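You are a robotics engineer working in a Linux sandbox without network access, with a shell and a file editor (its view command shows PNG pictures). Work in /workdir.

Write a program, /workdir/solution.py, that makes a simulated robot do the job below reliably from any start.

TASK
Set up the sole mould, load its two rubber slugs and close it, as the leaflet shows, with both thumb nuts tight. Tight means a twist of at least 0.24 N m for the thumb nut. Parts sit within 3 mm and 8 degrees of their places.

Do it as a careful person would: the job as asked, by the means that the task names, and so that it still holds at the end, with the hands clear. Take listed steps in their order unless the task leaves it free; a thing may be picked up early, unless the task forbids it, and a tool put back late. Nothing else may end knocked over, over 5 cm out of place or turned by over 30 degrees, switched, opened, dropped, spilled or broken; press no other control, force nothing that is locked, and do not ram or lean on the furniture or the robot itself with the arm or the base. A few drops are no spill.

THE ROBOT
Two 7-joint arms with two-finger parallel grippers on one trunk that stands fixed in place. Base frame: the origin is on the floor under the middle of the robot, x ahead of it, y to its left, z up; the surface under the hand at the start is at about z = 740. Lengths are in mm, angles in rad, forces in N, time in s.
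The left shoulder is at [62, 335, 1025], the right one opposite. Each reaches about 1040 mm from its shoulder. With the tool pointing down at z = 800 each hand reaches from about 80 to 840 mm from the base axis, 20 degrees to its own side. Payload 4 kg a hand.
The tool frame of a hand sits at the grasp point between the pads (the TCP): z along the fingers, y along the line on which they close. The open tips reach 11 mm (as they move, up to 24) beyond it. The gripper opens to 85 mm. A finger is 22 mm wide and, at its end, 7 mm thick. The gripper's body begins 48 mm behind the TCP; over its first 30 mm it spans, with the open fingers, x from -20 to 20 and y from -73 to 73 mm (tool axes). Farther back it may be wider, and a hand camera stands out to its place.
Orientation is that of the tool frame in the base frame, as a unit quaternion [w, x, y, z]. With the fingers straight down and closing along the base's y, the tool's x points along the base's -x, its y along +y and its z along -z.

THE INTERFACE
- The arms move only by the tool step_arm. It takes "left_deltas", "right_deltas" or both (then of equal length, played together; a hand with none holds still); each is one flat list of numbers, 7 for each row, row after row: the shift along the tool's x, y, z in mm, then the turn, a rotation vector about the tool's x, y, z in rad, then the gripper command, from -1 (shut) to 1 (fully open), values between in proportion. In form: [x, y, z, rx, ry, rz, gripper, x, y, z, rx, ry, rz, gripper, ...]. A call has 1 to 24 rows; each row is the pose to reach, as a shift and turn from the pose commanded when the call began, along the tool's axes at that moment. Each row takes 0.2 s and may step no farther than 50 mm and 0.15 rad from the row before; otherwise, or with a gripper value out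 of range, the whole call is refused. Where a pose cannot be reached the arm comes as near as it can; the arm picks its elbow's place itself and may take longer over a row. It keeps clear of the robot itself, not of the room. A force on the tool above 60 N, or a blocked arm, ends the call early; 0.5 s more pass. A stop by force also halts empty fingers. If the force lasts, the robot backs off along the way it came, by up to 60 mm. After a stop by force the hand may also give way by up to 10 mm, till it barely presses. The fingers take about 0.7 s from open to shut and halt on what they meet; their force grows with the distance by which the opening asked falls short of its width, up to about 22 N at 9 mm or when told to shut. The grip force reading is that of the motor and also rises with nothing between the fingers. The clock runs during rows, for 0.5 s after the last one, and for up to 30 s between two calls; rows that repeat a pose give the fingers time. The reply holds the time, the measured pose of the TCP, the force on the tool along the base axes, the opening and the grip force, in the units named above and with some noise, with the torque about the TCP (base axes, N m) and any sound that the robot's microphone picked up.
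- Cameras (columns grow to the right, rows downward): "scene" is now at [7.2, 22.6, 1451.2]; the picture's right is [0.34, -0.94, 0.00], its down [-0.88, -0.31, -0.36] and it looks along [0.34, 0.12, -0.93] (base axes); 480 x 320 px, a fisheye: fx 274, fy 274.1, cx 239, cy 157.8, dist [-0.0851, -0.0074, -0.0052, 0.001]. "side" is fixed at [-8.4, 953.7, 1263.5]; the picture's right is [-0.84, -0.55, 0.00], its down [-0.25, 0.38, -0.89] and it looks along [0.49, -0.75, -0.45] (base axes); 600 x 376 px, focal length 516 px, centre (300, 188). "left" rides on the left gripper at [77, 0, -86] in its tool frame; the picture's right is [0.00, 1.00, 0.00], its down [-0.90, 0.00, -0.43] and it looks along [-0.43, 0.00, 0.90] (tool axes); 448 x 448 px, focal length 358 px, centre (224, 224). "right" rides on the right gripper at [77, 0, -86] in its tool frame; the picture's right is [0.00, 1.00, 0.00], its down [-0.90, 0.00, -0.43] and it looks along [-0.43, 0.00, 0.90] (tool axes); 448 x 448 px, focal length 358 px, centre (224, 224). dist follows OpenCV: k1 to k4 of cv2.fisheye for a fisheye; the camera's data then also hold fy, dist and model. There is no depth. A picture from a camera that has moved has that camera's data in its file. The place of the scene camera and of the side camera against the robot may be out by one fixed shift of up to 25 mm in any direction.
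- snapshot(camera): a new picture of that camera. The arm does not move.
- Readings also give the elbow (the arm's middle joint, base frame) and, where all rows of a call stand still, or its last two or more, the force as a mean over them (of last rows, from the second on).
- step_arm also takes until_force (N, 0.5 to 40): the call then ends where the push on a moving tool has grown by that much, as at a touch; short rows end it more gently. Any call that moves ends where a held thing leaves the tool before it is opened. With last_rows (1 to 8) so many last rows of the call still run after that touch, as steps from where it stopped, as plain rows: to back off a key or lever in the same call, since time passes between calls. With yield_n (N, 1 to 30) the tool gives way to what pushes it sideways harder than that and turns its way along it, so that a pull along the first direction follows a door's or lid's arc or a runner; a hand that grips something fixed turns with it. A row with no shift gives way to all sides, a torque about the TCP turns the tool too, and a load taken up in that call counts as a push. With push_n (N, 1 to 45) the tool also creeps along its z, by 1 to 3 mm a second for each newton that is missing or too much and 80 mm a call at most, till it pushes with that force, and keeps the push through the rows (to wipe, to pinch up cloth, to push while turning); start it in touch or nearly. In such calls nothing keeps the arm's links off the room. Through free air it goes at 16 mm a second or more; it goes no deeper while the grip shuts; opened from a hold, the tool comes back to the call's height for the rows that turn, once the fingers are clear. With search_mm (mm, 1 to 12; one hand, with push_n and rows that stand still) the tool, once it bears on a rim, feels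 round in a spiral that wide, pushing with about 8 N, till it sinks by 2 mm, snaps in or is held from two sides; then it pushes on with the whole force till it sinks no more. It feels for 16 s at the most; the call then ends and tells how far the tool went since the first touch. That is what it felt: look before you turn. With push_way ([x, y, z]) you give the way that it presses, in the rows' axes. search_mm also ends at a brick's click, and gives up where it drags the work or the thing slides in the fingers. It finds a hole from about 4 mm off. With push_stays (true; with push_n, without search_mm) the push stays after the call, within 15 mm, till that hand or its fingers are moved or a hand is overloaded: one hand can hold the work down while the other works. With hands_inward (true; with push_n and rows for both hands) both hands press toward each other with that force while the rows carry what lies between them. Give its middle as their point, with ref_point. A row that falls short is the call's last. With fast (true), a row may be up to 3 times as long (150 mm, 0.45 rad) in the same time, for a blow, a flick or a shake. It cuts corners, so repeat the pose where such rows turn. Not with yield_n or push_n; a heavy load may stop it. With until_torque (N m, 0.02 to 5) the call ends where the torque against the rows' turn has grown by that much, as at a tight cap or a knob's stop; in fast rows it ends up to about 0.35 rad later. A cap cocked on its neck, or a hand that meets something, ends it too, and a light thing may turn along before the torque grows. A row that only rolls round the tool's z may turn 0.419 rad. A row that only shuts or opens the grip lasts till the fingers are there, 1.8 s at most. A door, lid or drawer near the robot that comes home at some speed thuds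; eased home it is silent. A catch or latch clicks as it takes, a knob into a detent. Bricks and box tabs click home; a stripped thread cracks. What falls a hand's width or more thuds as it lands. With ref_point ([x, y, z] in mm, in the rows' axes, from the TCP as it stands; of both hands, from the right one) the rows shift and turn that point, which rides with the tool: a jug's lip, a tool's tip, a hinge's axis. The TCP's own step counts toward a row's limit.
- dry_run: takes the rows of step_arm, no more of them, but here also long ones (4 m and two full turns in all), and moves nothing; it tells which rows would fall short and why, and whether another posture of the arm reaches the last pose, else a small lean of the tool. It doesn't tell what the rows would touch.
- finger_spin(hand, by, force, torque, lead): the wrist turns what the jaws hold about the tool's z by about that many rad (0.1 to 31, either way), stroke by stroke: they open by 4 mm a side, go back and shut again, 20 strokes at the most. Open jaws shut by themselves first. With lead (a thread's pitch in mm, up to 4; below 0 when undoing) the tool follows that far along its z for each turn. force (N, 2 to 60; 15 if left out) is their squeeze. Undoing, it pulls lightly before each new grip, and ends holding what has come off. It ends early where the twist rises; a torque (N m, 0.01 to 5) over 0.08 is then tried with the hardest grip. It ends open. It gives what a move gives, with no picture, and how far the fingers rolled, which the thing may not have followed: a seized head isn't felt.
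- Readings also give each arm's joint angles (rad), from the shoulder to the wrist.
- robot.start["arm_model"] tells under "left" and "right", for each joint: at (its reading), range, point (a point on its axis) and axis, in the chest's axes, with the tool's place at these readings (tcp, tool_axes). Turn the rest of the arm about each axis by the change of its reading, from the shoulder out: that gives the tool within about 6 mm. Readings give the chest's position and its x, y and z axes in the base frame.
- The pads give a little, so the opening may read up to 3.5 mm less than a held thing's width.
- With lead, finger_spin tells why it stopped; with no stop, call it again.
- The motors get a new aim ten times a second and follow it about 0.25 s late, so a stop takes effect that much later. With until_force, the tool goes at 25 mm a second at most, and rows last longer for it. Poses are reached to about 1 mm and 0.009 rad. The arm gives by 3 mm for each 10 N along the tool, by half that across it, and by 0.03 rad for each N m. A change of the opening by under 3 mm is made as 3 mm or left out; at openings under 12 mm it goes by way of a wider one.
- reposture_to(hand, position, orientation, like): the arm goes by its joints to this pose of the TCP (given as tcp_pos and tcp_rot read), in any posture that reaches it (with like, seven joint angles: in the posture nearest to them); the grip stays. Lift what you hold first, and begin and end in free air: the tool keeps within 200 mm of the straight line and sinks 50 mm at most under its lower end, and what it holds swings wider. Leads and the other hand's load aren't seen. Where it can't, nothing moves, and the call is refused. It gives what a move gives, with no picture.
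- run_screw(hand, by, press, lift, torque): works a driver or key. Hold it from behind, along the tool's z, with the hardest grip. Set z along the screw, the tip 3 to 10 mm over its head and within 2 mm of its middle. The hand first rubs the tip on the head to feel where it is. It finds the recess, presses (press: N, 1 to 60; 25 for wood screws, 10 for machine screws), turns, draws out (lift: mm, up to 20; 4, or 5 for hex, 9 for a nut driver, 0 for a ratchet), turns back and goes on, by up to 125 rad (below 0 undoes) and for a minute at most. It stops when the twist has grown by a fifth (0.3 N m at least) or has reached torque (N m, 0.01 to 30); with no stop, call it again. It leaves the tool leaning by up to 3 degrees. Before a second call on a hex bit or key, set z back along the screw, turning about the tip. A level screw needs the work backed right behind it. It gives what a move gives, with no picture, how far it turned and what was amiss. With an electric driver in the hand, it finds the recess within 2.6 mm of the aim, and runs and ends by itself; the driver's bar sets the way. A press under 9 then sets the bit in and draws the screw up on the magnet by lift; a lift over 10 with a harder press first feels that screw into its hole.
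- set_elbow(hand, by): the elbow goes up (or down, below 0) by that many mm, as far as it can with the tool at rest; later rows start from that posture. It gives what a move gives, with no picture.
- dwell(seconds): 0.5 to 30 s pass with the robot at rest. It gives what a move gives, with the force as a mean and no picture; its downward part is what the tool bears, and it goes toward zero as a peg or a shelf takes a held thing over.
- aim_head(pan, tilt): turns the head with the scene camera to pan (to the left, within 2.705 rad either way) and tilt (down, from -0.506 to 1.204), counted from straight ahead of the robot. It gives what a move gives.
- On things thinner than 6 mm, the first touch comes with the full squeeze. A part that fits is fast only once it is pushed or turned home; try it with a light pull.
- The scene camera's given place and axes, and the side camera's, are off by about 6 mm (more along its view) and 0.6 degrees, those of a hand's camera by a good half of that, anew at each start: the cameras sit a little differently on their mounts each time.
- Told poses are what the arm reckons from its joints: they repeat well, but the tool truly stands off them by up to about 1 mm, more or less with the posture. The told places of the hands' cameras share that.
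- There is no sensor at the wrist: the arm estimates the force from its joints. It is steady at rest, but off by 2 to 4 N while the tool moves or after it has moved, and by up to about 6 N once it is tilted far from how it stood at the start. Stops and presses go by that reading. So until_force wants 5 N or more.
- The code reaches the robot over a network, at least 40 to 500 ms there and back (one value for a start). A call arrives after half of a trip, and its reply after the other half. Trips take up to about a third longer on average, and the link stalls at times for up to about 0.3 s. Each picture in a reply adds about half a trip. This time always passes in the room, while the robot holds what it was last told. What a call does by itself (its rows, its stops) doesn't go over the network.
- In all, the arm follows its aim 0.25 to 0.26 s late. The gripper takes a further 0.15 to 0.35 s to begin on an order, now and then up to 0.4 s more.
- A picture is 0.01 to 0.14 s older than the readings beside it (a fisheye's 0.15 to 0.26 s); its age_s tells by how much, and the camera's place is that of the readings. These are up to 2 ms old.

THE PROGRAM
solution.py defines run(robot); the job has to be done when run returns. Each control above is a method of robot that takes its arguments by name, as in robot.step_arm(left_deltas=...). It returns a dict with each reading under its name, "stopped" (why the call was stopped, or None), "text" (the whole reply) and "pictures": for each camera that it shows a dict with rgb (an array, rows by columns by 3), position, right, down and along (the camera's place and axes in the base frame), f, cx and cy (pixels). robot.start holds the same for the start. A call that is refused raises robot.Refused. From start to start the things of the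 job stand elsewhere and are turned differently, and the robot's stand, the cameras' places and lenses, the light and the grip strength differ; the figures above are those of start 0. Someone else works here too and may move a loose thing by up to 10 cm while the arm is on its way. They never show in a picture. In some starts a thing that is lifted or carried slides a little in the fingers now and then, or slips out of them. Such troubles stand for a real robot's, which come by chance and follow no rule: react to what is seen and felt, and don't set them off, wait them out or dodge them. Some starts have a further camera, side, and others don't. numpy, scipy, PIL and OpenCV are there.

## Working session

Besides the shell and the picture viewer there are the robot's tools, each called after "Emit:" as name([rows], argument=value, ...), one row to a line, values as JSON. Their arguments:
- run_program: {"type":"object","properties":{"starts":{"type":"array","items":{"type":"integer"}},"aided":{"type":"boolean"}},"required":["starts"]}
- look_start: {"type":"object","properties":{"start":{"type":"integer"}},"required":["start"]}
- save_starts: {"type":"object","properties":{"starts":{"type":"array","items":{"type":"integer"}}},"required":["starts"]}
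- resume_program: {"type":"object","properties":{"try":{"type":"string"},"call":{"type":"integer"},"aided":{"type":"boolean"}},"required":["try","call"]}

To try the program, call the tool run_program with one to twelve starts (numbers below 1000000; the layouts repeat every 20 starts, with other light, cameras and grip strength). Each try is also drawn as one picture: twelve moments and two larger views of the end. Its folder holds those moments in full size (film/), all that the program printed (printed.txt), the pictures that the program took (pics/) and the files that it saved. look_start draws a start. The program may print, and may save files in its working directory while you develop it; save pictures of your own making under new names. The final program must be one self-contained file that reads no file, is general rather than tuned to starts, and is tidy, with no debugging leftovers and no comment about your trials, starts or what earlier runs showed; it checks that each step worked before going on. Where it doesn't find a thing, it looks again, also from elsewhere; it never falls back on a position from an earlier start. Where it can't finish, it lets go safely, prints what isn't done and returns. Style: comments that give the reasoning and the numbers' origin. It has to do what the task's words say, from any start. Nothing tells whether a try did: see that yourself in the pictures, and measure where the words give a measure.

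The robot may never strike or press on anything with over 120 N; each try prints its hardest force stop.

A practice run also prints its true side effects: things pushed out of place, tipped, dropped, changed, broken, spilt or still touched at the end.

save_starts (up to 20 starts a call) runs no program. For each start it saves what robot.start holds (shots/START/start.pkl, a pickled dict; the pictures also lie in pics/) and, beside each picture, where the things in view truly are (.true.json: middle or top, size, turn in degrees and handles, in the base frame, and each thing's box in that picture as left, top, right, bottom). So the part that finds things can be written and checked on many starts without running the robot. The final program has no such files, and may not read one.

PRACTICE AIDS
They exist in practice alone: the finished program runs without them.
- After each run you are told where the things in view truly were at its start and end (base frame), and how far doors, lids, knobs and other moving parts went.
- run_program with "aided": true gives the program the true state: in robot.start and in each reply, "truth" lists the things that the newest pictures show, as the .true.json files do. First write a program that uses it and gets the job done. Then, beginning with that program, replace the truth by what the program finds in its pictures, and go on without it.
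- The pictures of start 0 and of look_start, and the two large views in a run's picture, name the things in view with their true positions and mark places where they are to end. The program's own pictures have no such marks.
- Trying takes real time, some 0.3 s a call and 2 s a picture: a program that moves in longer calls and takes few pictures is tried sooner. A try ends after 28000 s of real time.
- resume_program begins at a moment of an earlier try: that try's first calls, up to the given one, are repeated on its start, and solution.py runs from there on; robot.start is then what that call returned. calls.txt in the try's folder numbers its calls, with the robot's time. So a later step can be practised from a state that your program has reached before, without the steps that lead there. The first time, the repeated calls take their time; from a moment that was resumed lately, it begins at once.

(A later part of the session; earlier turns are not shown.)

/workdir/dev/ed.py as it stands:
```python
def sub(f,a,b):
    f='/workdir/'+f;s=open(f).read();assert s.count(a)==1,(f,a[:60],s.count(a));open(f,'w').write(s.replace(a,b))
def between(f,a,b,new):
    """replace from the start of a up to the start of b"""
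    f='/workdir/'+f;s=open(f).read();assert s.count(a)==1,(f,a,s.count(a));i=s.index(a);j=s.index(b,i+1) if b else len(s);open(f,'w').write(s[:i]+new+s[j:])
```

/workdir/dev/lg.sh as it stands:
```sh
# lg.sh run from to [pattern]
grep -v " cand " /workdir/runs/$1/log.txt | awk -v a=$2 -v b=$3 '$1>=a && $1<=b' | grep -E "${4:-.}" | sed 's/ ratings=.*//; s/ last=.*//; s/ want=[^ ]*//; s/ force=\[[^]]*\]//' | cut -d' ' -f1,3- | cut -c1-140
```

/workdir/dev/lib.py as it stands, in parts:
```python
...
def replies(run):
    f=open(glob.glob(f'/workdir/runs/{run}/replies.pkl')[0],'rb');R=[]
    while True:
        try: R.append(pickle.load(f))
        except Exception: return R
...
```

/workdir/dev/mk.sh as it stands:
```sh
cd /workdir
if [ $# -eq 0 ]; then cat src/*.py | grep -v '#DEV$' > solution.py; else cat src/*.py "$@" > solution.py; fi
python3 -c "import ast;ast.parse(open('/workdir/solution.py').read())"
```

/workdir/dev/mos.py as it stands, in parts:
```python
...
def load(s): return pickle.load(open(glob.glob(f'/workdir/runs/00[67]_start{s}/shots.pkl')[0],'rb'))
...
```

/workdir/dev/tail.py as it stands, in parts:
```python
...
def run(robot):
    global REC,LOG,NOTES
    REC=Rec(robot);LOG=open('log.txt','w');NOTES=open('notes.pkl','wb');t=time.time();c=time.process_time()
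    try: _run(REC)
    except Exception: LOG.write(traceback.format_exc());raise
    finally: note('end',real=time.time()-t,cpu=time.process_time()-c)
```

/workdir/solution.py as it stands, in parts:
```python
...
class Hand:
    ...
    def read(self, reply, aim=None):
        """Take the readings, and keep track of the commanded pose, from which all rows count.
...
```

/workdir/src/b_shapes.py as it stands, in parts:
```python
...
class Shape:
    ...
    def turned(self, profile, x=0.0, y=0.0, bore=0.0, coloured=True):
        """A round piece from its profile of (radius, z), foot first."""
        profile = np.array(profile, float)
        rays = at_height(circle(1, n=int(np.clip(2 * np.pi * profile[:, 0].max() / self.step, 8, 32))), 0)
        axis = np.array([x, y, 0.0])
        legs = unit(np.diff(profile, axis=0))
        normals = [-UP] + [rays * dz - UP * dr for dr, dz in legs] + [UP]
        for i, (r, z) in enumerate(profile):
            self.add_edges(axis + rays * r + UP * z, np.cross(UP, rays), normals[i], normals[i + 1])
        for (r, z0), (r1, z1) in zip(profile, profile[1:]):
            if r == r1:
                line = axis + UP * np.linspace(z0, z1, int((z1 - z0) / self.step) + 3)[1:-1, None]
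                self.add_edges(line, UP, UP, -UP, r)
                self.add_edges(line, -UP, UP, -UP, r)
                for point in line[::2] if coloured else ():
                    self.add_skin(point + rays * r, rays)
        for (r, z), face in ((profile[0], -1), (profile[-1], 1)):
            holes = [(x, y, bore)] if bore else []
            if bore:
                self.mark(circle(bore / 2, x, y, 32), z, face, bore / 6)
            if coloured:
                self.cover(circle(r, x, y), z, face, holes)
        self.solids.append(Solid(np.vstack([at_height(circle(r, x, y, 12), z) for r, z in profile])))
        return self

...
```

Emit:
run_program(starts=[40,41,42,43,47,49,55,58], aided=true)

```text
start 40: the program crashed; ended at 122 s after 65 calls; force stops 0; side effects: none; picture: runs/014_start40/film.png
truly, at the start (base frame, mm): guide pin middle [575.0, 26.0, 778.0], turned -90.0 degrees; guide pin middle [575.0, -38.0, 778.0], turned -90.0 degrees; guide pin middle [575.0, -102.0, 778.0], turned -90.0 degrees; guide pin middle [575.0, -166.0, 778.0], turned -90.0 degrees; core pin middle [315.0, 152.0, 752.0], turned 12.0 degrees; core pin middle [442.0, -261.0, 752.0], turned 88.0 degrees; core pin middle [520.0, -102.0, 761.0], turned -90.0 degrees; core pin middle [503.0, -166.0, 761.0], turned 116.0 degrees; heel tread plate middle [447.0, 15.0, 754.0], turned -90.0 degrees; size insert middle [383.0, -36.0, 754.0], turned 167.0 degrees; toe tread plate middle [448.0, -153.0, 754.0], turned -90.0 degrees; rubber slug middle [325.0, 196.0, 747.0], turned -110.0 degrees; rubber slug middle [356.0, 138.0, 747.0], turned -167.0 degrees; red cavity half middle [328.0, 447.0, 762.0], turned -90.0 degrees; silver cavity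 half middle [412.0, 496.0, 762.0], turned -89.0 degrees; mould lid middle [525.0, 498.0, 778.0], turned -89.0 degrees
truly, at the end (base frame, mm): guide pin middle [575.0, 26.0, 778.0], turned -90.0 degrees; guide pin middle [575.0, -38.0, 778.0], turned -90.0 degrees; guide pin middle [575.0, -102.0, 778.0], turned -90.0 degrees; guide pin middle [575.0, -166.0, 778.0], turned -90.0 degrees; core pin middle [315.0, 152.0, 752.0], turned 12.0 degrees; core pin middle [442.0, -261.0, 752.0], turned 88.0 degrees; core pin middle [520.0, -102.0, 761.0], turned -90.0 degrees; core pin middle [503.0, -166.0, 761.0], turned 116.0 degrees; heel tread plate middle [447.0, 15.0, 754.0], turned -90.0 degrees; size insert middle [383.0, -36.0, 754.0], turned 167.0 degrees; toe tread plate middle [448.0, -153.0, 754.0], turned -90.0 degrees; rubber slug middle [325.0, 196.0, 747.0], turned -110.0 degrees; rubber slug middle [356.0, 138.0, 747.0], turned -167.0 degrees; red cavity half middle [328.0, 447.0, 762.0], turned -90.0 degrees; silver cavity half middle [412.0, 496.0, 762.0], turned -89.0 degrees; mould lid middle [525.0, 498.0, 778.0], turned -89.0 degrees
Traceback (most recent call last):
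  File "solution.py", line 1932, in run
    try: _run(REC)
         ~~~~^^^^^
  File "solution.py", line 1880, in run
    job.work()
    ~~~~~~~~^^
  File "solution.py", line 1850, in work
    self.survey()
    ~~~~~~~~~~~^^
  File "solution.py", line 1510, in survey
    scene.discover(views, [shape for shape in PARTS if shape is not GUIDE_PIN])
    ~~~~~~~~~~~~~~^^^^^^^^^^^^^^^^^^^^^^^^^^^^^^^^^^^^^^^^^^^^^^^^^^^^^^^^^^^^^
  File "solution.py", line 996, in discover
    for guess in guesses(shape, rest, views, relief, free):
                 ~~~~~~~^^^^^^^^^^^^^^^^^^^^^^^^^^^^^^^^^^
  File "solution.py", line 762, in guesses
    reach = norm(skin[:, :2]).max()
ValueError: zero-size array to reduction operation maximum which has no identity

start 41: the program crashed; ended at 142 s after 69 calls; force stops 0; side effects: none; picture: runs/014_start41/film.png
truly, at the start (base frame, mm): guide pin middle [575.0, 76.0, 778.0], turned -90.0 degrees; guide pin middle [575.0, 12.0, 778.0], turned -90.0 degrees; guide pin middle [575.0, -52.0, 778.0], turned -90.0 degrees; guide pin middle [575.0, -116.0, 778.0], turned -90.0 degrees; core pin middle [302.0, 72.0, 761.0], turned -88.0 degrees; core pin middle [759.0, 0.0, 752.0], turned 171.0 degrees; core pin middle [520.0, -52.0, 761.0], turned -90.0 degrees; core pin middle [520.0, -116.0, 761.0], turned -90.0 degrees; heel tread plate middle [364.0, 61.0, 754.0], turned 12.0 degrees; size insert middle [460.0, 35.0, 754.0], turned 30.0 degrees; toe tread plate middle [448.0, -103.0, 754.0], turned -90.0 degrees; rubber slug middle [602.0, 210.0, 747.0], turned -8.0 degrees; rubber slug middle [372.0, 197.0, 747.0], turned -1.0 degrees; red cavity half middle [367.0, 604.0, 762.0], turned 97.0 degrees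; silver cavity half middle [445.0, 557.0, 762.0], turned -91.0 degrees; mould lid middle [558.0, 555.0, 778.0], turned -91.0 degrees
truly, at the end (base frame, mm): guide pin middle [575.0, 76.0, 778.0], turned -90.0 degrees; guide pin middle [575.0, 12.0, 778.0], turned -90.0 degrees; guide pin middle [575.0, -52.0, 778.0], turned -90.0 degrees; guide pin middle [575.0, -116.0, 778.0], turned -90.0 degrees; core pin middle [302.0, 72.0, 761.0], turned -88.0 degrees; heel tread plate middle [364.0, 61.0, 754.0], turned 12.0 degrees; size insert middle [460.0, 35.0, 754.0], turned 30.0 degrees; toe tread plate middle [448.0, -103.0, 754.0], turned -90.0 degrees; rubber slug middle [602.0, 210.0, 747.0], turned -8.0 degrees; rubber slug middle [372.0, 197.0, 747.0], turned -1.0 degrees; red cavity half middle [367.0, 604.0, 762.0], turned 97.0 degrees; silver cavity half middle [445.0, 557.0, 762.0], turned -91.0 degrees; mould lid middle [558.0, 555.0, 778.0], turned -91.0 degrees; clamp collar middle [276.0, -73.0, 745.0], turned 94.0 degrees; clamp collar middle [520.0, -205.0, 745.0], turned 137.0 degrees; thumb nut middle [283.0, 173.0, 748.0], turned -87.0 degrees
Traceback (most recent call last):
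  File "solution.py", line 1932, in run
    try: _run(REC)
         ~~~~^^^^^
  File "solution.py", line 1880, in run
    job.work()
    ~~~~~~~~^^
  File "solution.py", line 1850, in work
    self.survey()
    ~~~~~~~~~~~^^
  File "solution.py", line 1510, in survey
    scene.discover(views, [shape for shape in PARTS if shape is not GUIDE_PIN])
    ~~~~~~~~~~~~~~^^^^^^^^^^^^^^^^^^^^^^^^^^^^^^^^^^^^^^^^^^^^^^^^^^^^^^^^^^^^^
  File "solution.py", line 996, in discover
    for guess in guesses(shape, rest, views, relief, free):
                 ~~~~~~~^^^^^^^^^^^^^^^^^^^^^^^^^^^^^^^^^^
  File "solution.py", line 762, in guesses
    reach = norm(skin[:, :2]).max()
ValueError: zero-size array to reduction operation maximum which has no identity

start 42: the program crashed; ended at 122 s after 67 calls; force stops 0; side effects: none; picture: runs/014_start42/film.png
truly, at the start (base frame, mm): guide pin middle [525.0, 26.0, 778.0], turned -90.0 degrees; guide pin middle [525.0, -38.0, 778.0], turned -90.0 degrees; guide pin middle [525.0, -102.0, 778.0], turned -90.0 degrees; guide pin middle [525.0, -166.0, 778.0], turned -90.0 degrees; core pin middle [534.0, 150.0, 752.0], turned -76.0 degrees; core pin middle [227.0, 29.0, 752.0], turned 92.0 degrees; core pin middle [470.0, -102.0, 761.0], turned -90.0 degrees; core pin middle [470.0, -166.0, 761.0], turned -90.0 degrees; heel tread plate middle [397.0, 15.0, 754.0], turned -90.0 degrees; size insert middle [398.0, -67.0, 754.0], turned -90.0 degrees; toe tread plate middle [398.0, -153.0, 754.0], turned -90.0 degrees; rubber slug middle [261.0, 223.0, 747.0], turned -23.0 degrees; rubber slug middle [311.0, 180.0, 747.0], turned -85.0 degrees; red cavity half middle [274.0, 406.0, 762.0], turned -100.0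 degrees; silver cavity half middle [362.0, 512.0, 762.0], turned -92.0 degrees; mould lid middle [494.0, 586.0, 777.0], turned -87.0 degrees
truly, at the end (base frame, mm): guide pin middle [525.0, 26.0, 778.0], turned -90.0 degrees; guide pin middle [525.0, -38.0, 778.0], turned -90.0 degrees; guide pin middle [525.0, -102.0, 778.0], turned -90.0 degrees; guide pin middle [525.0, -166.0, 778.0], turned -90.0 degrees; core pin middle [534.0, 150.0, 752.0], turned -76.0 degrees; core pin middle [227.0, 29.0, 752.0], turned 92.0 degrees; core pin middle [470.0, -102.0, 761.0], turned -90.0 degrees; core pin middle [470.0, -166.0, 761.0], turned -90.0 degrees; heel tread plate middle [397.0, 15.0, 754.0], turned -90.0 degrees; size insert middle [398.0, -67.0, 754.0], turned -90.0 degrees; toe tread plate middle [398.0, -153.0, 754.0], turned -90.0 degrees; rubber slug middle [261.0, 223.0, 747.0], turned -23.0 degrees; rubber slug middle [311.0, 180.0, 747.0], turned -85.0 degrees; red cavity half middle [274.0, 406.0, 762.0], turned -100.0 degrees; silver cavity half middle [362.0, 512.0, 762.0], turned -92.0 degrees; mould lid middle [494.0, 586.0, 777.0], turned -87.0 degrees
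Traceback (most recent call last):
  File "solution.py", line 1932, in run
    try: _run(REC)
         ~~~~^^^^^
  File "solution.py", line 1880, in run
    job.work()
    ~~~~~~~~^^
  File "solution.py", line 1850, in work
    self.survey()
    ~~~~~~~~~~~^^
  File "solution.py", line 1510, in survey
    scene.discover(views, [shape for shape in PARTS if shape is not GUIDE_PIN])
    ~~~~~~~~~~~~~~^^^^^^^^^^^^^^^^^^^^^^^^^^^^^^^^^^^^^^^^^^^^^^^^^^^^^^^^^^^^^
  File "solution.py", line 996, in discover
    for guess in guesses(shape, rest, views, relief, free):
                 ~~~~~~~^^^^^^^^^^^^^^^^^^^^^^^^^^^^^^^^^^
  File "solution.py", line 762, in guesses
    reach = norm(skin[:, :2]).max()
ValueError: zero-size array to reduction operation maximum which has no identity

start 43: the program crashed; ended at 130 s after 68 calls; force stops 0; side effects: none; picture: runs/014_start43/film.png
truly, at the start (base frame, mm): guide pin middle [575.0, -124.0, 778.0], turned -90.0 degrees; guide pin middle [575.0, -188.0, 778.0], turned -90.0 degrees; guide pin middle [575.0, -252.0, 778.0], turned -90.0 degrees; guide pin middle [575.0, -316.0, 778.0], turned -90.0 degrees; core pin middle [588.0, 36.0, 752.0], turned -86.0 degrees; core pin middle [520.0, -379.0, 752.0], turned -150.0 degrees; core pin middle [499.0, -291.0, 761.0], turned -47.0 degrees; core pin middle [520.0, -316.0, 761.0], turned -90.0 degrees; heel tread plate middle [448.0, -135.0, 754.0], turned -90.0 degrees; size insert middle [448.0, -217.0, 754.0], turned -90.0 degrees; toe tread plate middle [448.0, -303.0, 754.0], turned -90.0 degrees; rubber slug middle [588.0, -23.0, 747.0], turned -168.0 degrees; rubber slug middle [328.0, -271.0, 756.0], turned -23.0 degrees; red cavity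 half middle [324.0, 357.0, 762.0], turned -91.0 degrees; silver cavity half middle [409.0, 355.0, 762.0], turned -91.0 degrees; mould lid middle [556.0, 430.0, 777.0], turned -116.0 degrees
truly, at the end (base frame, mm): guide pin middle [575.0, -124.0, 778.0], turned -90.0 degrees; guide pin middle [575.0, -188.0, 778.0], turned -90.0 degrees; guide pin middle [575.0, -252.0, 778.0], turned -90.0 degrees; guide pin middle [575.0, -316.0, 778.0], turned -90.0 degrees; core pin middle [588.0, 36.0, 752.0], turned -86.0 degrees; core pin middle [520.0, -379.0, 752.0], turned -150.0 degrees; core pin middle [499.0, -291.0, 761.0], turned -47.0 degrees; core pin middle [520.0, -316.0, 761.0], turned -90.0 degrees; heel tread plate middle [448.0, -135.0, 754.0], turned -90.0 degrees; size insert middle [448.0, -217.0, 754.0], turned -90.0 degrees; toe tread plate middle [448.0, -303.0, 754.0], turned -90.0 degrees; rubber slug middle [588.0, -23.0, 747.0], turned -168.0 degrees; rubber slug middle [328.0, -271.0, 756.0], turned -23.0 degrees; red cavity half middle [324.0, 357.0, 762.0], turned -91.0 degrees; silver cavity half middle [409.0, 355.0, 762.0], turned -91.0 degrees; mould lid middle [556.0, 430.0, 777.0], turned -116.0 degrees
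Traceback (most recent call last):
  File "solution.py", line 1932, in run
    try: _run(REC)
         ~~~~^^^^^
  File "solution.py", line 1880, in run
    job.work()
    ~~~~~~~~^^
  File "solution.py", line 1850, in work
    self.survey()
    ~~~~~~~~~~~^^
  File "solution.py", line 1510, in survey
    scene.discover(views, [shape for shape in PARTS if shape is not GUIDE_PIN])
    ~~~~~~~~~~~~~~^^^^^^^^^^^^^^^^^^^^^^^^^^^^^^^^^^^^^^^^^^^^^^^^^^^^^^^^^^^^^
  File "solution.py", line 996, in discover
    for guess in guesses(shape, rest, views, relief, free):
                 ~~~~~~~^^^^^^^^^^^^^^^^^^^^^^^^^^^^^^^^^^
  File "solution.py", line 762, in guesses
    reach = norm(skin[:, :2]).max()
ValueError: zero-size array to reduction operation maximum which has no identity

start 47: the program crashed; ended at 135 s after 66 calls; force stops 0; side effects: none; picture: runs/014_start47/film.png
truly, at the start (base frame, mm): guide pin middle [625.0, -24.0, 778.0], turned -90.0 degrees; guide pin middle [625.0, -88.0, 778.0], turned -90.0 degrees; guide pin middle [625.0, -152.0, 778.0], turned -90.0 degrees; guide pin middle [625.0, -216.0, 778.0], turned -90.0 degrees; core pin middle [651.0, 167.0, 752.0], turned -38.0 degrees; core pin middle [438.0, 123.0, 752.0], turned 150.0 degrees; core pin middle [570.0, -152.0, 761.0], turned -90.0 degrees; core pin middle [570.0, -216.0, 761.0], turned -90.0 degrees; heel tread plate middle [415.0, -81.0, 754.0], turned 111.0 degrees; size insert middle [521.0, -128.0, 754.0], turned -117.0 degrees; toe tread plate middle [498.0, -203.0, 754.0], turned -90.0 degrees; rubber slug middle [424.0, -244.0, 756.0], turned -127.0 degrees; rubber slug middle [764.0, -210.0, 747.0], turned -37.0 degrees; red cavity half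 middle [345.0, 533.0, 761.0], turned -87.0 degrees; silver cavity half middle [467.0, 489.0, 762.0], turned 84.0 degrees; mould lid middle [648.0, 503.0, 775.0], turned -2.0 degrees
truly, at the end (base frame, mm): guide pin middle [625.0, -24.0, 778.0], turned -90.0 degrees; guide pin middle [625.0, -88.0, 778.0], turned -90.0 degrees; guide pin middle [625.0, -152.0, 778.0], turned -90.0 degrees; guide pin middle [625.0, -216.0, 778.0], turned -90.0 degrees; core pin middle [651.0, 167.0, 752.0], turned -38.0 degrees; core pin middle [438.0, 123.0, 752.0], turned 150.0 degrees; core pin middle [570.0, -152.0, 761.0], turned -90.0 degrees; heel tread plate middle [415.0, -81.0, 754.0], turned 111.0 degrees; size insert middle [521.0, -128.0, 754.0], turned -117.0 degrees; toe tread plate middle [498.0, -203.0, 754.0], turned -90.0 degrees; rubber slug middle [424.0, -244.0, 756.0], turned -127.0 degrees; rubber slug middle [764.0, -210.0, 747.0], turned -37.0 degrees; red cavity half middle [345.0, 533.0, 761.0], turned -87.0 degrees; silver cavity half middle [467.0, 489.0, 762.0], turned 84.0 degrees; mould lid middle [648.0, 503.0, 775.0], turned -2.0 degrees; clamp collar middle [370.0, 94.0, 745.0], turned 58.0 degrees
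Traceback (most recent call last):
  File "solution.py", line 1932, in run
    try: _run(REC)
         ~~~~^^^^^
  File "solution.py", line 1880, in run
    job.work()
    ~~~~~~~~^^
  File "solution.py", line 1850, in work
    self.survey()
    ~~~~~~~~~~~^^
  File "solution.py", line 1510, in survey
    scene.discover(views, [shape for shape in PARTS if shape is not GUIDE_PIN])
    ~~~~~~~~~~~~~~^^^^^^^^^^^^^^^^^^^^^^^^^^^^^^^^^^^^^^^^^^^^^^^^^^^^^^^^^^^^^
  File "solution.py", line 996, in discover
    for guess in guesses(shape, rest, views, relief, free):
                 ~~~~~~~^^^^^^^^^^^^^^^^^^^^^^^^^^^^^^^^^^
  File "solution.py", line 762, in guesses
    reach = norm(skin[:, :2]).max()
ValueError: zero-size array to reduction operation maximum which has no identity

start 49: the program crashed; ended at 147 s after 70 calls; force stops 0; side effects: none; picture: runs/014_start49/film.png
truly, at the start (base frame, mm): guide pin middle [575.0, 26.0, 778.0], turned -90.0 degrees; guide pin middle [575.0, -38.0, 778.0], turned -90.0 degrees; guide pin middle [575.0, -102.0, 778.0], turned -90.0 degrees; guide pin middle [575.0, -166.0, 778.0], turned -90.0 degrees; core pin middle [599.0, 188.0, 752.0], turned -9.0 degrees; core pin middle [569.0, 78.0, 745.0], turned 0.0 degrees; core pin middle [520.0, -102.0, 761.0], turned -90.0 degrees; core pin middle [520.0, -166.0, 761.0], turned -90.0 degrees; heel tread plate middle [312.0, 64.0, 754.0], turned -114.0 degrees; size insert middle [461.0, -89.0, 754.0], turned -76.0 degrees; toe tread plate middle [448.0, -153.0, 754.0], turned -90.0 degrees; rubber slug middle [625.0, 128.0, 747.0], turned 83.0 degrees; rubber slug middle [354.0, 157.0, 747.0], turned 171.0 degrees; red cavity half middle [324.0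, 413.0, 762.0], turned 81.0 degrees; silver cavity half middle [425.0, 510.0, 762.0], turned -90.0 degrees; mould lid middle [536.0, 591.0, 777.0], turned -80.0 degrees
truly, at the end (base frame, mm): guide pin middle [575.0, 26.0, 778.0], turned -90.0 degrees; guide pin middle [575.0, -38.0, 778.0], turned -90.0 degrees; guide pin middle [575.0, -102.0, 778.0], turned -90.0 degrees; guide pin middle [575.0, -166.0, 778.0], turned -90.0 degrees; core pin middle [599.0, 188.0, 752.0], turned -9.0 degrees; core pin middle [569.0, 78.0, 745.0], turned 0.0 degrees; heel tread plate middle [312.0, 64.0, 754.0], turned -114.0 degrees; size insert middle [461.0, -89.0, 754.0], turned -76.0 degrees; toe tread plate middle [448.0, -153.0, 754.0], turned -90.0 degrees; rubber slug middle [625.0, 128.0, 747.0], turned 83.0 degrees; rubber slug middle [354.0, 157.0, 747.0], turned 171.0 degrees; red cavity half middle [324.0, 413.0, 762.0], turned 81.0 degrees; silver cavity half middle [425.0, 510.0, 762.0], turned -90.0 degrees; mould lid middle [536.0, 591.0, 777.0], turned -80.0 degrees; clamp collar middle [380.0, -211.0, 751.0], turned -4.0 degrees; clamp collar middle [389.0, 104.0, 745.0], turned -151.0 degrees
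Traceback (most recent call last):
  File "solution.py", line 1932, in run
    try: _run(REC)
         ~~~~^^^^^
  File "solution.py", line 1880, in run
    job.work()
    ~~~~~~~~^^
  File "solution.py", line 1850, in work
    self.survey()
    ~~~~~~~~~~~^^
  File "solution.py", line 1510, in survey
    scene.discover(views, [shape for shape in PARTS if shape is not GUIDE_PIN])
    ~~~~~~~~~~~~~~^^^^^^^^^^^^^^^^^^^^^^^^^^^^^^^^^^^^^^^^^^^^^^^^^^^^^^^^^^^^^
  File "solution.py", line 996, in discover
    for guess in guesses(shape, rest, views, relief, free):
                 ~~~~~~~^^^^^^^^^^^^^^^^^^^^^^^^^^^^^^^^^^
  File "solution.py", line 762, in guesses
    reach = norm(skin[:, :2]).max()
ValueError: zero-size array to reduction operation maximum which has no identity

start 55: the program crashed; ended at 128 s after 66 calls; force stops 0; side effects: none; picture: runs/014_start55/film.png
truly, at the start (base frame, mm): guide pin middle [575.0, -24.0, 778.0], turned -90.0 degrees; guide pin middle [575.0, -88.0, 778.0], turned -90.0 degrees; guide pin middle [575.0, -152.0, 778.0], turned -90.0 degrees; guide pin middle [575.0, -216.0, 778.0], turned -90.0 degrees; core pin middle [287.0, 65.0, 752.0], turned -27.0 degrees; core pin middle [276.0, -128.0, 745.0], turned 92.0 degrees; core pin middle [520.0, -152.0, 761.0], turned -90.0 degrees; core pin middle [520.0, -216.0, 761.0], turned -90.0 degrees; heel tread plate middle [366.0, -333.0, 745.0], turned -146.0 degrees; size insert middle [448.0, -117.0, 754.0], turned -90.0 degrees; toe tread plate middle [448.0, -203.0, 754.0], turned -90.0 degrees; rubber slug middle [321.0, -213.0, 756.0], turned -139.0 degrees; rubber slug middle [335.0, 86.0, 747.0], turned 104.0 degrees; red cavity half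 middle [339.0, 386.0, 762.0], turned 79.0 degrees; silver cavity half middle [453.0, 450.0, 762.0], turned -88.0 degrees; mould lid middle [556.0, 529.0, 778.0], turned 93.0 degrees
truly, at the end (base frame, mm): guide pin middle [575.0, -24.0, 778.0], turned -90.0 degrees; guide pin middle [575.0, -88.0, 778.0], turned -90.0 degrees; guide pin middle [575.0, -152.0, 778.0], turned -90.0 degrees; guide pin middle [575.0, -216.0, 778.0], turned -90.0 degrees; core pin middle [287.0, 65.0, 752.0], turned -27.0 degrees; core pin middle [276.0, -128.0, 745.0], turned 92.0 degrees; core pin middle [520.0, -152.0, 761.0], turned -90.0 degrees; heel tread plate middle [366.0, -333.0, 745.0], turned -146.0 degrees; size insert middle [448.0, -117.0, 754.0], turned -90.0 degrees; toe tread plate middle [448.0, -203.0, 754.0], turned -90.0 degrees; rubber slug middle [321.0, -213.0, 756.0], turned -139.0 degrees; rubber slug middle [335.0, 86.0, 747.0], turned 104.0 degrees; red cavity half middle [339.0, 386.0, 762.0], turned 79.0 degrees; silver cavity half middle [453.0, 450.0, 762.0], turned -88.0 degrees; mould lid middle [556.0, 529.0, 778.0], turned 93.0 degrees; clamp collar middle [320.0, -39.0, 754.0], turned 120.0 degrees
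Traceback (most recent call last):
  File "solution.py", line 1932, in run
    try: _run(REC)
         ~~~~^^^^^
  File "solution.py", line 1880, in run
    job.work()
    ~~~~~~~~^^
  File "solution.py", line 1850, in work
    self.survey()
    ~~~~~~~~~~~^^
  File "solution.py", line 1510, in survey
    scene.discover(views, [shape for shape in PARTS if shape is not GUIDE_PIN])
    ~~~~~~~~~~~~~~^^^^^^^^^^^^^^^^^^^^^^^^^^^^^^^^^^^^^^^^^^^^^^^^^^^^^^^^^^^^^
  File "solution.py", line 996, in discover
    for guess in guesses(shape, rest, views, relief, free):
                 ~~~~~~~^^^^^^^^^^^^^^^^^^^^^^^^^^^^^^^^^^
  File "solution.py", line 762, in guesses
    reach = norm(skin[:, :2]).max()
ValueError: zero-size array to reduction operation maximum which has no identity

start 58: the program crashed; ended at 127 s after 67 calls; force stops 0; side effects: none; picture: runs/014_start58/film.png
truly, at the start (base frame, mm): guide pin middle [525.0, 26.0, 778.0], turned -90.0 degrees; guide pin middle [525.0, -38.0, 778.0], turned -90.0 degrees; guide pin middle [525.0, -102.0, 778.0], turned -90.0 degrees; guide pin middle [525.0, -166.0, 778.0], turned -90.0 degrees; core pin middle [293.0, 292.0, 752.0], turned 138.0 degrees; core pin middle [672.0, -245.0, 752.0], turned 91.0 degrees; core pin middle [470.0, -102.0, 761.0], turned -90.0 degrees; core pin middle [470.0, -166.0, 761.0], turned -90.0 degrees; heel tread plate middle [407.0, -278.0, 745.0], turned 140.0 degrees; size insert middle [354.0, -48.0, 754.0], turned -8.0 degrees; toe tread plate middle [398.0, -153.0, 754.0], turned -90.0 degrees; rubber slug middle [541.0, -220.0, 753.0], turned 173.0 degrees; rubber slug middle [426.0, 2.0, 756.0], turned 108.0 degrees; red cavity half middle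 [268.0, 559.0, 762.0], turned 95.0 degrees; silver cavity half middle [368.0, 495.0, 762.0], turned 95.0 degrees; mould lid middle [493.0, 532.0, 778.0], turned -98.0 degrees
truly, at the end (base frame, mm): guide pin middle [525.0, 26.0, 778.0], turned -90.0 degrees; guide pin middle [525.0, -38.0, 778.0], turned -90.0 degrees; guide pin middle [525.0, -102.0, 778.0], turned -90.0 degrees; guide pin middle [525.0, -166.0, 778.0], turned -90.0 degrees; core pin middle [293.0, 292.0, 752.0], turned 138.0 degrees; heel tread plate middle [407.0, -278.0, 745.0], turned 140.0 degrees; size insert middle [354.0, -48.0, 754.0], turned -8.0 degrees; toe tread plate middle [398.0, -153.0, 754.0], turned -90.0 degrees; rubber slug middle [426.0, 2.0, 756.0], turned 108.0 degrees; red cavity half middle [268.0, 559.0, 762.0], turned 95.0 degrees; silver cavity half middle [368.0, 495.0, 762.0], turned 95.0 degrees; mould lid middle [493.0, 532.0, 778.0], turned -98.0 degrees; clamp collar middle [325.0, -102.0, 754.0], turned -90.0 degrees; clamp collar middle [291.0, -187.0, 754.0], turned 126.0 degrees; thumb nut middle [286.0, 129.0, 748.0], turned -121.0 degrees; thumb nut middle [304.0, -303.0, 748.0], turned -76.0 degrees
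Traceback (most recent call last):
  File "solution.py", line 1932, in run
    try: _run(REC)
         ~~~~^^^^^
  File "solution.py", line 1880, in run
    job.work()
    ~~~~~~~~^^
  File "solution.py", line 1850, in work
    self.survey()
    ~~~~~~~~~~~^^
  File "solution.py", line 1510, in survey
    scene.discover(views, [shape for shape in PARTS if shape is not GUIDE_PIN])
    ~~~~~~~~~~~~~~^^^^^^^^^^^^^^^^^^^^^^^^^^^^^^^^^^^^^^^^^^^^^^^^^^^^^^^^^^^^^
  File "solution.py", line 996, in discover
    for guess in guesses(shape, rest, views, relief, free):
                 ~~~~~~~^^^^^^^^^^^^^^^^^^^^^^^^^^^^^^^^^^
  File "solution.py", line 762, in guesses
    reach = norm(skin[:, :2]).max()
ValueError: zero-size array to reduction operation maximum which has no identity
```

```bash
cd /workdir
python3 - <<'EOF'
exec(open('/workdir/dev/ed.py').read())
sub('src/b_shapes.py','''        for (r, z0), (r1, z1) in zip(profile, profile[1:]):
            if r == r1:
                line''','''        for (r0, z0), (r1, z1) in zip(profile, profile[1:]):
            if abs(r1 - r0) < 0.1 * (z1 - z0):
                r = max(r0, r1)
                line''')
sub('dev/tail.py',"LOG.write(traceback.format_exc());raise","LOG.write(traceback.format_exc());print('CRASH')")
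EOF
cat > dev/replay.py <<'EOF'
# replay.py RUN: runs ../solution.py against the recorded replies while the kinds of call agree
import sys,os,pickle,cv2,runpy,tempfile
R=[];f=open(f'/workdir/runs/{sys.argv[1]}/replies.pkl','rb')
while True:
    try: R.append(pickle.load(f))
    except Exception: break
for _,_,o in R:
    for p in o.get('pictures',{}).values(): p['rgb']=cv2.imdecode(p['rgb'],1)
class End(BaseException): pass
class Robot:
    start=R[0][2];i=0
    class Refused(Exception): pass
    def __getattr__(s,name):
        def call(**kw):
            s.i+=1
            if s.i>=len(R) or R[s.i][0]!=name: raise End(f'diverges at {s.i}/{len(R)} {name}')
            return R[s.i][2]
        return call
d=tempfile.mkdtemp();os.chdir(d)
try: runpy.run_path('/workdir/solution.py')['run'](Robot())
except End as e: print(e)
os.system(f'grep -v " cand " {d}/log.txt | tail -{sys.argv[2] if sys.argv[2:] else 4} | cut -c1-170')
EOF
sh dev/mk.sh dev/tail.py; python3 dev/replay.py 014_start49
```

```text
70 147s survey [488.7 220.2 764.0] 1 1 1 1 1 1 2 2 2 4 4 fix[0.89 0.83 0.76 0.75 0.89 1.0 0.89]
70 147s end real=34.3 cpu=33.5
diverges at 71/71 step_arm
```

Emit:
run_program(starts=[40,41,43,49], aided=true)

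```text
start 40: the program ran to its end; ended at 1432 s after 555 calls; force stops 0; side effects: none; picture: runs/015_start40/film.png
truly, at the start (base frame, mm): guide pin middle [575.0, 26.0, 778.0], turned -90.0 degrees; guide pin middle [575.0, -38.0, 778.0], turned -90.0 degrees; guide pin middle [575.0, -102.0, 778.0], turned -90.0 degrees; guide pin middle [575.0, -166.0, 778.0], turned -90.0 degrees; core pin middle [315.0, 152.0, 752.0], turned 12.0 degrees; core pin middle [442.0, -261.0, 752.0], turned 88.0 degrees; core pin middle [520.0, -102.0, 761.0], turned -90.0 degrees; core pin middle [503.0, -166.0, 761.0], turned 116.0 degrees; heel tread plate middle [447.0, 15.0, 754.0], turned -90.0 degrees; size insert middle [383.0, -36.0, 754.0], turned 167.0 degrees; toe tread plate middle [448.0, -153.0, 754.0], turned -90.0 degrees; rubber slug middle [325.0, 196.0, 747.0], turned -110.0 degrees; rubber slug middle [356.0, 138.0, 747.0], turned -167.0 degrees; red cavity half middle [328.0, 447.0, 762.0], turned -90.0 degrees; silver cavity half middle [412.0, 496.0, 762.0], turned -89.0 degrees; mould lid middle [525.0, 498.0, 778.0], turned -89.0 degrees
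truly, at the end (base frame, mm): guide pin middle [530.0, 294.0, 777.0], turned -89.0 degrees; guide pin middle [450.0, 146.0, 777.0], turned -99.0 degrees; guide pin middle [530.0, 146.0, 777.0], turned -98.0 degrees; guide pin middle [450.0, 294.0, 777.0], turned -101.0 degrees; core pin middle [490.0, 199.0, 776.0], turned 14.0 degrees; core pin middle [490.0, 286.0, 776.0], turned 86.0 degrees; core pin middle [489.0, 242.0, 776.0], turned -91.0 degrees; core pin middle [495.0, 155.0, 776.0], turned 122.0 degrees; heel tread plate middle [489.0, 265.0, 769.0], turned -91.0 degrees; size insert middle [490.0, 220.0, 769.0], turned -90.0 degrees; toe tread plate middle [491.0, 175.0, 769.0], turned -90.0 degrees; rubber slug middle [490.0, 264.0, 781.0], turned -112.0 degrees; rubber slug middle [490.0, 177.0, 781.0], turned -162.0 degrees; red cavity half middle [464.0, 220.0, 777.0], turned -89.0 degrees; silver cavity half middle [517.0, 220.0, 777.0], turned -90.0 degrees; mould lid middle [490.0, 220.0, 812.0], turned -90.0 degrees
the heel plate is not where it was; trying again
The mould is loaded and closed, and both thumb nuts are tight.

start 41: the program ran to its end; ended at 1554 s after 769 calls; force stops 0; side effects: none; picture: runs/015_start41/film.png
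truly, at the start (base frame, mm): guide pin middle [575.0, 76.0, 778.0], turned -90.0 degrees; guide pin middle [575.0, 12.0, 778.0], turned -90.0 degrees; guide pin middle [575.0, -52.0, 778.0], turned -90.0 degrees; guide pin middle [575.0, -116.0, 778.0], turned -90.0 degrees; core pin middle [302.0, 72.0, 761.0], turned -88.0 degrees; core pin middle [759.0, 0.0, 752.0], turned 171.0 degrees; core pin middle [520.0, -52.0, 761.0], turned -90.0 degrees; core pin middle [520.0, -116.0, 761.0], turned -90.0 degrees; heel tread plate middle [364.0, 61.0, 754.0], turned 12.0 degrees; size insert middle [460.0, 35.0, 754.0], turned 30.0 degrees; toe tread plate middle [448.0, -103.0, 754.0], turned -90.0 degrees; rubber slug middle [602.0, 210.0, 747.0], turned -8.0 degrees; rubber slug middle [372.0, 197.0, 747.0], turned -1.0 degrees; red cavity half middle [367.0, 604.0, 762.0], turned 97.0 degrees; silver cavity half middle [445.0, 557.0, 762.0], turned -91.0 degrees; mould lid middle [558.0, 555.0, 778.0], turned -91.0 degrees
truly, at the end (base frame, mm): guide pin middle [530.0, 196.0, 777.0], turned -96.0 degrees; guide pin middle [530.0, 344.0, 777.0], turned -77.0 degrees; guide pin middle [450.0, 196.0, 777.0], turned -84.0 degrees; guide pin middle [450.0, 344.0, 777.0], turned -96.0 degrees; core pin middle [490.0, 336.0, 776.0], turned -82.0 degrees; heel tread plate middle [490.0, 315.0, 769.0], turned -90.0 degrees; size insert middle [490.0, 270.0, 769.0], turned -90.0 degrees; toe tread plate middle [490.0, 225.0, 769.0], turned -90.0 degrees; rubber slug middle [490.0, 313.0, 781.0], turned -5.0 degrees; rubber slug middle [491.0, 227.0, 781.0], turned 7.0 degrees; red cavity half middle [464.0, 270.0, 777.0], turned -90.0 degrees; silver cavity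 half middle [516.0, 269.0, 777.0], turned -90.0 degrees; mould lid middle [490.0, 271.0, 812.0], turned -90.0 degrees; clamp collar middle [490.0, 377.0, 803.0], turned 88.0 degrees; clamp collar middle [490.0, 165.0, 803.0], turned 134.0 degrees; thumb nut middle [335.0, 9.0, 757.0], turned -165.0 degrees
the thumb nut does not go into its place; trying again
the thumb nut does not go into its place; trying again
the mould's base is not in sight; trying again
the mould's base is not in sight; trying again
the mould's base is not in sight; trying again
the thumb nut does not go into its place; trying again
the mould's base is not in sight; trying again
the mould's base is not in sight; trying again
the mould's base is not in sight; trying again
a thumb nut has left its place
the thumb nut does not go into its place; trying again
the mould's base is not in sight; trying again
the mould's base is not in sight; trying again
the mould's base is not in sight; trying again
Not done: the thumb nut and the parts after it are not fitted.

start 43: the program ran to its end; ended at 1916 s after 857 calls; force stops 0; side effects: none; picture: runs/015_start43/film.png
truly, at the start (base frame, mm): guide pin middle [575.0, -124.0, 778.0], turned -90.0 degrees; guide pin middle [575.0, -188.0, 778.0], turned -90.0 degrees; guide pin middle [575.0, -252.0, 778.0], turned -90.0 degrees; guide pin middle [575.0, -316.0, 778.0], turned -90.0 degrees; core pin middle [588.0, 36.0, 752.0], turned -86.0 degrees; core pin middle [520.0, -379.0, 752.0], turned -150.0 degrees; core pin middle [499.0, -291.0, 761.0], turned -47.0 degrees; core pin middle [520.0, -316.0, 761.0], turned -90.0 degrees; heel tread plate middle [448.0, -135.0, 754.0], turned -90.0 degrees; size insert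 middle [448.0, -217.0, 754.0], turned -90.0 degrees; toe tread plate middle [448.0, -303.0, 754.0], turned -90.0 degrees; rubber slug middle [588.0, -23.0, 747.0], turned -168.0 degrees; rubber slug middle [328.0, -271.0, 756.0], turned -23.0 degrees; red cavity half middle [324.0, 357.0, 762.0], turned -91.0 degrees; silver cavity half middle [409.0, 355.0, 762.0], turned -91.0 degrees; mould lid middle [556.0, 430.0, 777.0], turned -116.0 degrees
truly, at the end (base frame, mm): guide pin middle [450.0, 144.0, 777.0], turned -93.0 degrees; guide pin middle [450.0, -4.0, 777.0], turned -91.0 degrees; guide pin middle [530.0, 144.0, 777.0], turned -83.0 degrees; guide pin middle [530.0, -4.0, 777.0], turned -101.0 degrees; core pin middle [490.0, 136.0, 776.0], turned -83.0 degrees; core pin middle [495.0, 5.0, 776.0], turned -173.0 degrees; core pin middle [490.0, 50.0, 776.0], turned -41.0 degrees; core pin middle [489.0, 92.0, 776.0], turned -86.0 degrees; heel tread plate middle [489.0, 115.0, 769.0], turned -91.0 degrees; size insert middle [489.0, 71.0, 769.0], turned -90.0 degrees; toe tread plate middle [490.0, 25.0, 769.0], turned -90.0 degrees; rubber slug middle [490.0, 114.0, 781.0], turned -130.0 degrees; rubber slug middle [490.0, 27.0, 781.0], turned -27.0 degrees; red cavity half middle [463.0, 70.0, 777.0], turned -90.0 degrees; silver cavity half middle [517.0, 70.0, 777.0], turned -90.0 degrees; mould lid middle [490.0, 70.0, 812.0], turned -90.0 degrees
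the thumb nut does not go into its place; trying again
the thumb nut does not go into its place; trying again
the thumb nut does not go into its place; trying again
the thumb nut does not go into its place; trying again
the thumb nut does not go into its place; trying again
The mould is loaded and closed, and both thumb nuts are tight.

start 49: the program ran to its end; ended at 1173 s after 535 calls; force stops 0; side effects: none; picture: runs/015_start49/film.png
truly, at the start (base frame, mm): guide pin middle [575.0, 26.0, 778.0], turned -90.0 degrees; guide pin middle [575.0, -38.0, 778.0], turned -90.0 degrees; guide pin middle [575.0, -102.0, 778.0], turned -90.0 degrees; guide pin middle [575.0, -166.0, 778.0], turned -90.0 degrees; core pin middle [599.0, 188.0, 752.0], turned -9.0 degrees; core pin middle [569.0, 78.0, 745.0], turned 0.0 degrees; core pin middle [520.0, -102.0, 761.0], turned -90.0 degrees; core pin middle [520.0, -166.0, 761.0], turned -90.0 degrees; heel tread plate middle [312.0, 64.0, 754.0], turned -114.0 degrees; size insert middle [461.0, -89.0, 754.0], turned -76.0 degrees; toe tread plate middle [448.0, -153.0, 754.0], turned -90.0 degrees; rubber slug middle [625.0, 128.0, 747.0], turned 83.0 degrees; rubber slug middle [354.0, 157.0, 747.0], turned 171.0 degrees; red cavity half middle [324.0, 413.0, 762.0], turned 81.0 degrees; silver cavity half middle [425.0, 510.0, 762.0], turned -90.0 degrees; mould lid middle [536.0, 591.0, 777.0], turned -80.0 degrees
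truly, at the end (base frame, mm): guide pin middle [450.0, 146.0, 777.0], turned -90.0 degrees; guide pin middle [530.0, 146.0, 777.0], turned -91.0 degrees; guide pin middle [530.0, 294.0, 777.0], turned -81.0 degrees; guide pin middle [450.0, 294.0, 777.0], turned -101.0 degrees; core pin middle [489.0, 243.0, 776.0], turned -12.0 degrees; core pin middle [490.0, 287.0, 776.0], turned -12.0 degrees; core pin middle [490.0, 199.0, 776.0], turned -67.0 degrees; core pin middle [495.0, 156.0, 776.0], turned -91.0 degrees; heel tread plate middle [489.0, 266.0, 769.0], turned -91.0 degrees; size insert middle [490.0, 220.0, 769.0], turned -90.0 degrees; toe tread plate middle [490.0, 176.0, 769.0], turned -90.0 degrees; rubber slug middle [489.0, 264.0, 781.0], turned 88.0 degrees; rubber slug middle [491.0, 177.0, 781.0], turned 167.0 degrees; red cavity half middle [464.0, 221.0, 777.0], turned -90.0 degrees; silver cavity half middle [516.0, 220.0, 777.0], turned -90.0 degrees; mould lid middle [536.0, 591.0, 777.0], turned -80.0 degrees
the red half does not go into its place; trying again
a guide pin has left its place
a guide pin has left its place
the guide pin is not where it was; trying again
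the guide pin is not where it was; trying again
the guide pin is caught in the mould; trying again
the guide pin is not where it was; trying again
Not done: the guide pin and the parts after it are not fitted.
```

```bash
cd /workdir
cd dev; sh lg.sh 015_start40 490 999 | grep -vE " (plan|measure|mould) " | cut -c1-150; tail -1 ../runs/015_start40/log.txt;  echo; sh lg.sh 015_start43 0 999 " spin | nut thumb" | cut -c1-150
```

```text
501 grasp thumb nut s1.00 short=0.57 width=31.2
504 load thumb nut s0.86 rated=[0.86 0.87] off=[-0.08 -0.08 0.17 -0.02 0.22 0.11]
507 near err=[0.01 0.49 -0]
508 down err=[0.31 -0.11 1.6] width=31.2
509 load thumb nut s0.85 rated=[0.85 0.87] off=[0.05 -0.01 0.2 -0.02 0.24 0.1]
509 under low=1.1 high=6.5
512 near err=[-0.4 -0.18 -0.25]
513 down err=[-0.2 -0.18 1.4] width=31.2
516 seated thumb nut s0.78 off=[-0.37 -0.24 1.1] turn=[0.11 -0.02 0.02]
518 nut thumb nut s0.81 off=[0.09 -0.12 2.4] z=53.9 lid=[[[490.0 220.0 812.0] 0]]
520 spin rolled=16.2 strokes=6 stopped=None sunk=3.4 xy=[0.21 -0.12]
521 spin rolled=6.8 strokes=4 stopped=None sunk=4.1 xy=[-0.39 0.48]
524 nut thumb nut s0.87 off=[-0.07 0.14 -2.2] z=47.6 lid=[[[490.0 220.0 812.0] 0]]
526 nut thumb nut s0.86 off=[0.25 -0.33 2.6] z=54.1 lid=[[[490.0 220.0 812.0] 0]]
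528 spin rolled=15.5 strokes=6 stopped=None sunk=1.5 xy=[-0.09 0.08]
529 spin rolled=12.6 strokes=5 stopped=None sunk=3.6 xy=[0.11 0.28]
530 spin rolled=10.7 strokes=6 stopped=the twist at the wrist rose to the torque asked for sunk=5.4 xy=[-0.09 0.28]
531 spin rolled=0.04 strokes=2 stopped=the twist at the wrist rose to the torque asked for sunk=5.3 xy=[-0.09 0.28]
533 nut thumb nut s0.86 off=[-0.52 -0.21 -3.5] z=45.3 lid=[[[490.0 220.0 813.0] 1]]
537 nut thumb nut s0.82 off=[0.09 -0.24 0.53] z=48.1 lid=[[[490.0 220.0 813.0] 1]]
539 spin rolled=12.8 strokes=7 stopped=the twist at the wrist rose to the torque asked for sunk=2.6 xy=[0.31 0.18]
540 spin rolled=0.02 strokes=2 stopped=the twist at the wrist rose to the torque asked for sunk=2.6 xy=[0.41 0.18]
544 nut thumb nut s0.82 off=[0 -0.45 -0.57] z=45.0 lid=[[[490.0 220.0 812.0] 0]]
547 nut thumb nut s0.87 off=[-0.36 -0.33 0.09] z=45.4 lid=[[[490.0 220.0 812.0] 0]]
549 spin rolled=0.02 strokes=2 stopped=the twist at the wrist rose to the torque asked for sunk=-0.3 xy=[0.11 0.18]
551 nut thumb nut s0.88 off=[-0.66 -0.35 -0.42] z=45.2 lid=[[[490.0 220.0 812.0] 0]]
555 end real=1855.4 cpu=60.1
555 1432s end real=1855.4 cpu=60.1

814 nut thumb nut s0.83 off=[-0.49 0.11 1.9] z=53.4 lid=[[[490.0 70.0 812.0] 0]]
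816 spin rolled=14.3 strokes=6 stopped=None sunk=2.3 xy=[-0.21 -0.07]
817 spin rolled=8.7 strokes=4 stopped=None sunk=3.5 xy=[0.39 -0.77]
819 nut thumb nut s0.78 off=[-0.53 0.03 -1.1] z=48.8 lid=[[[490.0 70.0 812.0] 0]]
826 nut thumb nut s0.89 off=[0.76 -0.2 1.5] z=53.0 lid=[[[490.0 70.0 812.0] 0]]
828 spin rolled=17.1 strokes=6 stopped=None sunk=2.9 xy=[0.59 -0.27]
829 spin rolled=12.6 strokes=5 stopped=None sunk=5.0 xy=[0.79 0.23]
830 spin rolled=9.3 strokes=5 stopped=the twist at the wrist rose to the torque asked for sunk=7.6 xy=[0.39 0.13]
831 spin rolled=0.04 strokes=2 stopped=the twist at the wrist rose to the torque asked for sunk=7.5 xy=[0.99 0.03]
833 nut thumb nut s0.84 off=[0.75 -0.1 -1.5] z=44.0 lid=[[[490.0 70.0 813.0] 1]]
838 nut thumb nut s0.81 off=[-0.1 0.35 -0.47] z=48.3 lid=[[[490.0 70.0 813.0] 1]]
840 spin rolled=11.9 strokes=8 stopped=the twist at the wrist rose to the torque asked for sunk=1.6 xy=[-0.21 -0.17]
841 spin rolled=0.21 strokes=2 stopped=the twist at the wrist rose to the torque asked for sunk=1.7 xy=[-0.21 0.03]
843 nut thumb nut s0.85 off=[-0.29 -0.37 -1.8] z=44.8 lid=[[[491.0 70.0 812.0] 0]]
849 nut thumb nut s0.80 off=[0.01 -0.31 1.1] z=45.1 lid=[[[491.0 70.0 812.0] 0]]
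851 spin rolled=0.04 strokes=2 stopped=the twist at the wrist rose to the torque asked for sunk=0 xy=[-0.11 -0.37]
853 nut thumb nut s0.82 off=[-0.18 -0.36 0.07] z=45.2 lid=[[[490.0 70.0 812.0] 0]]
```

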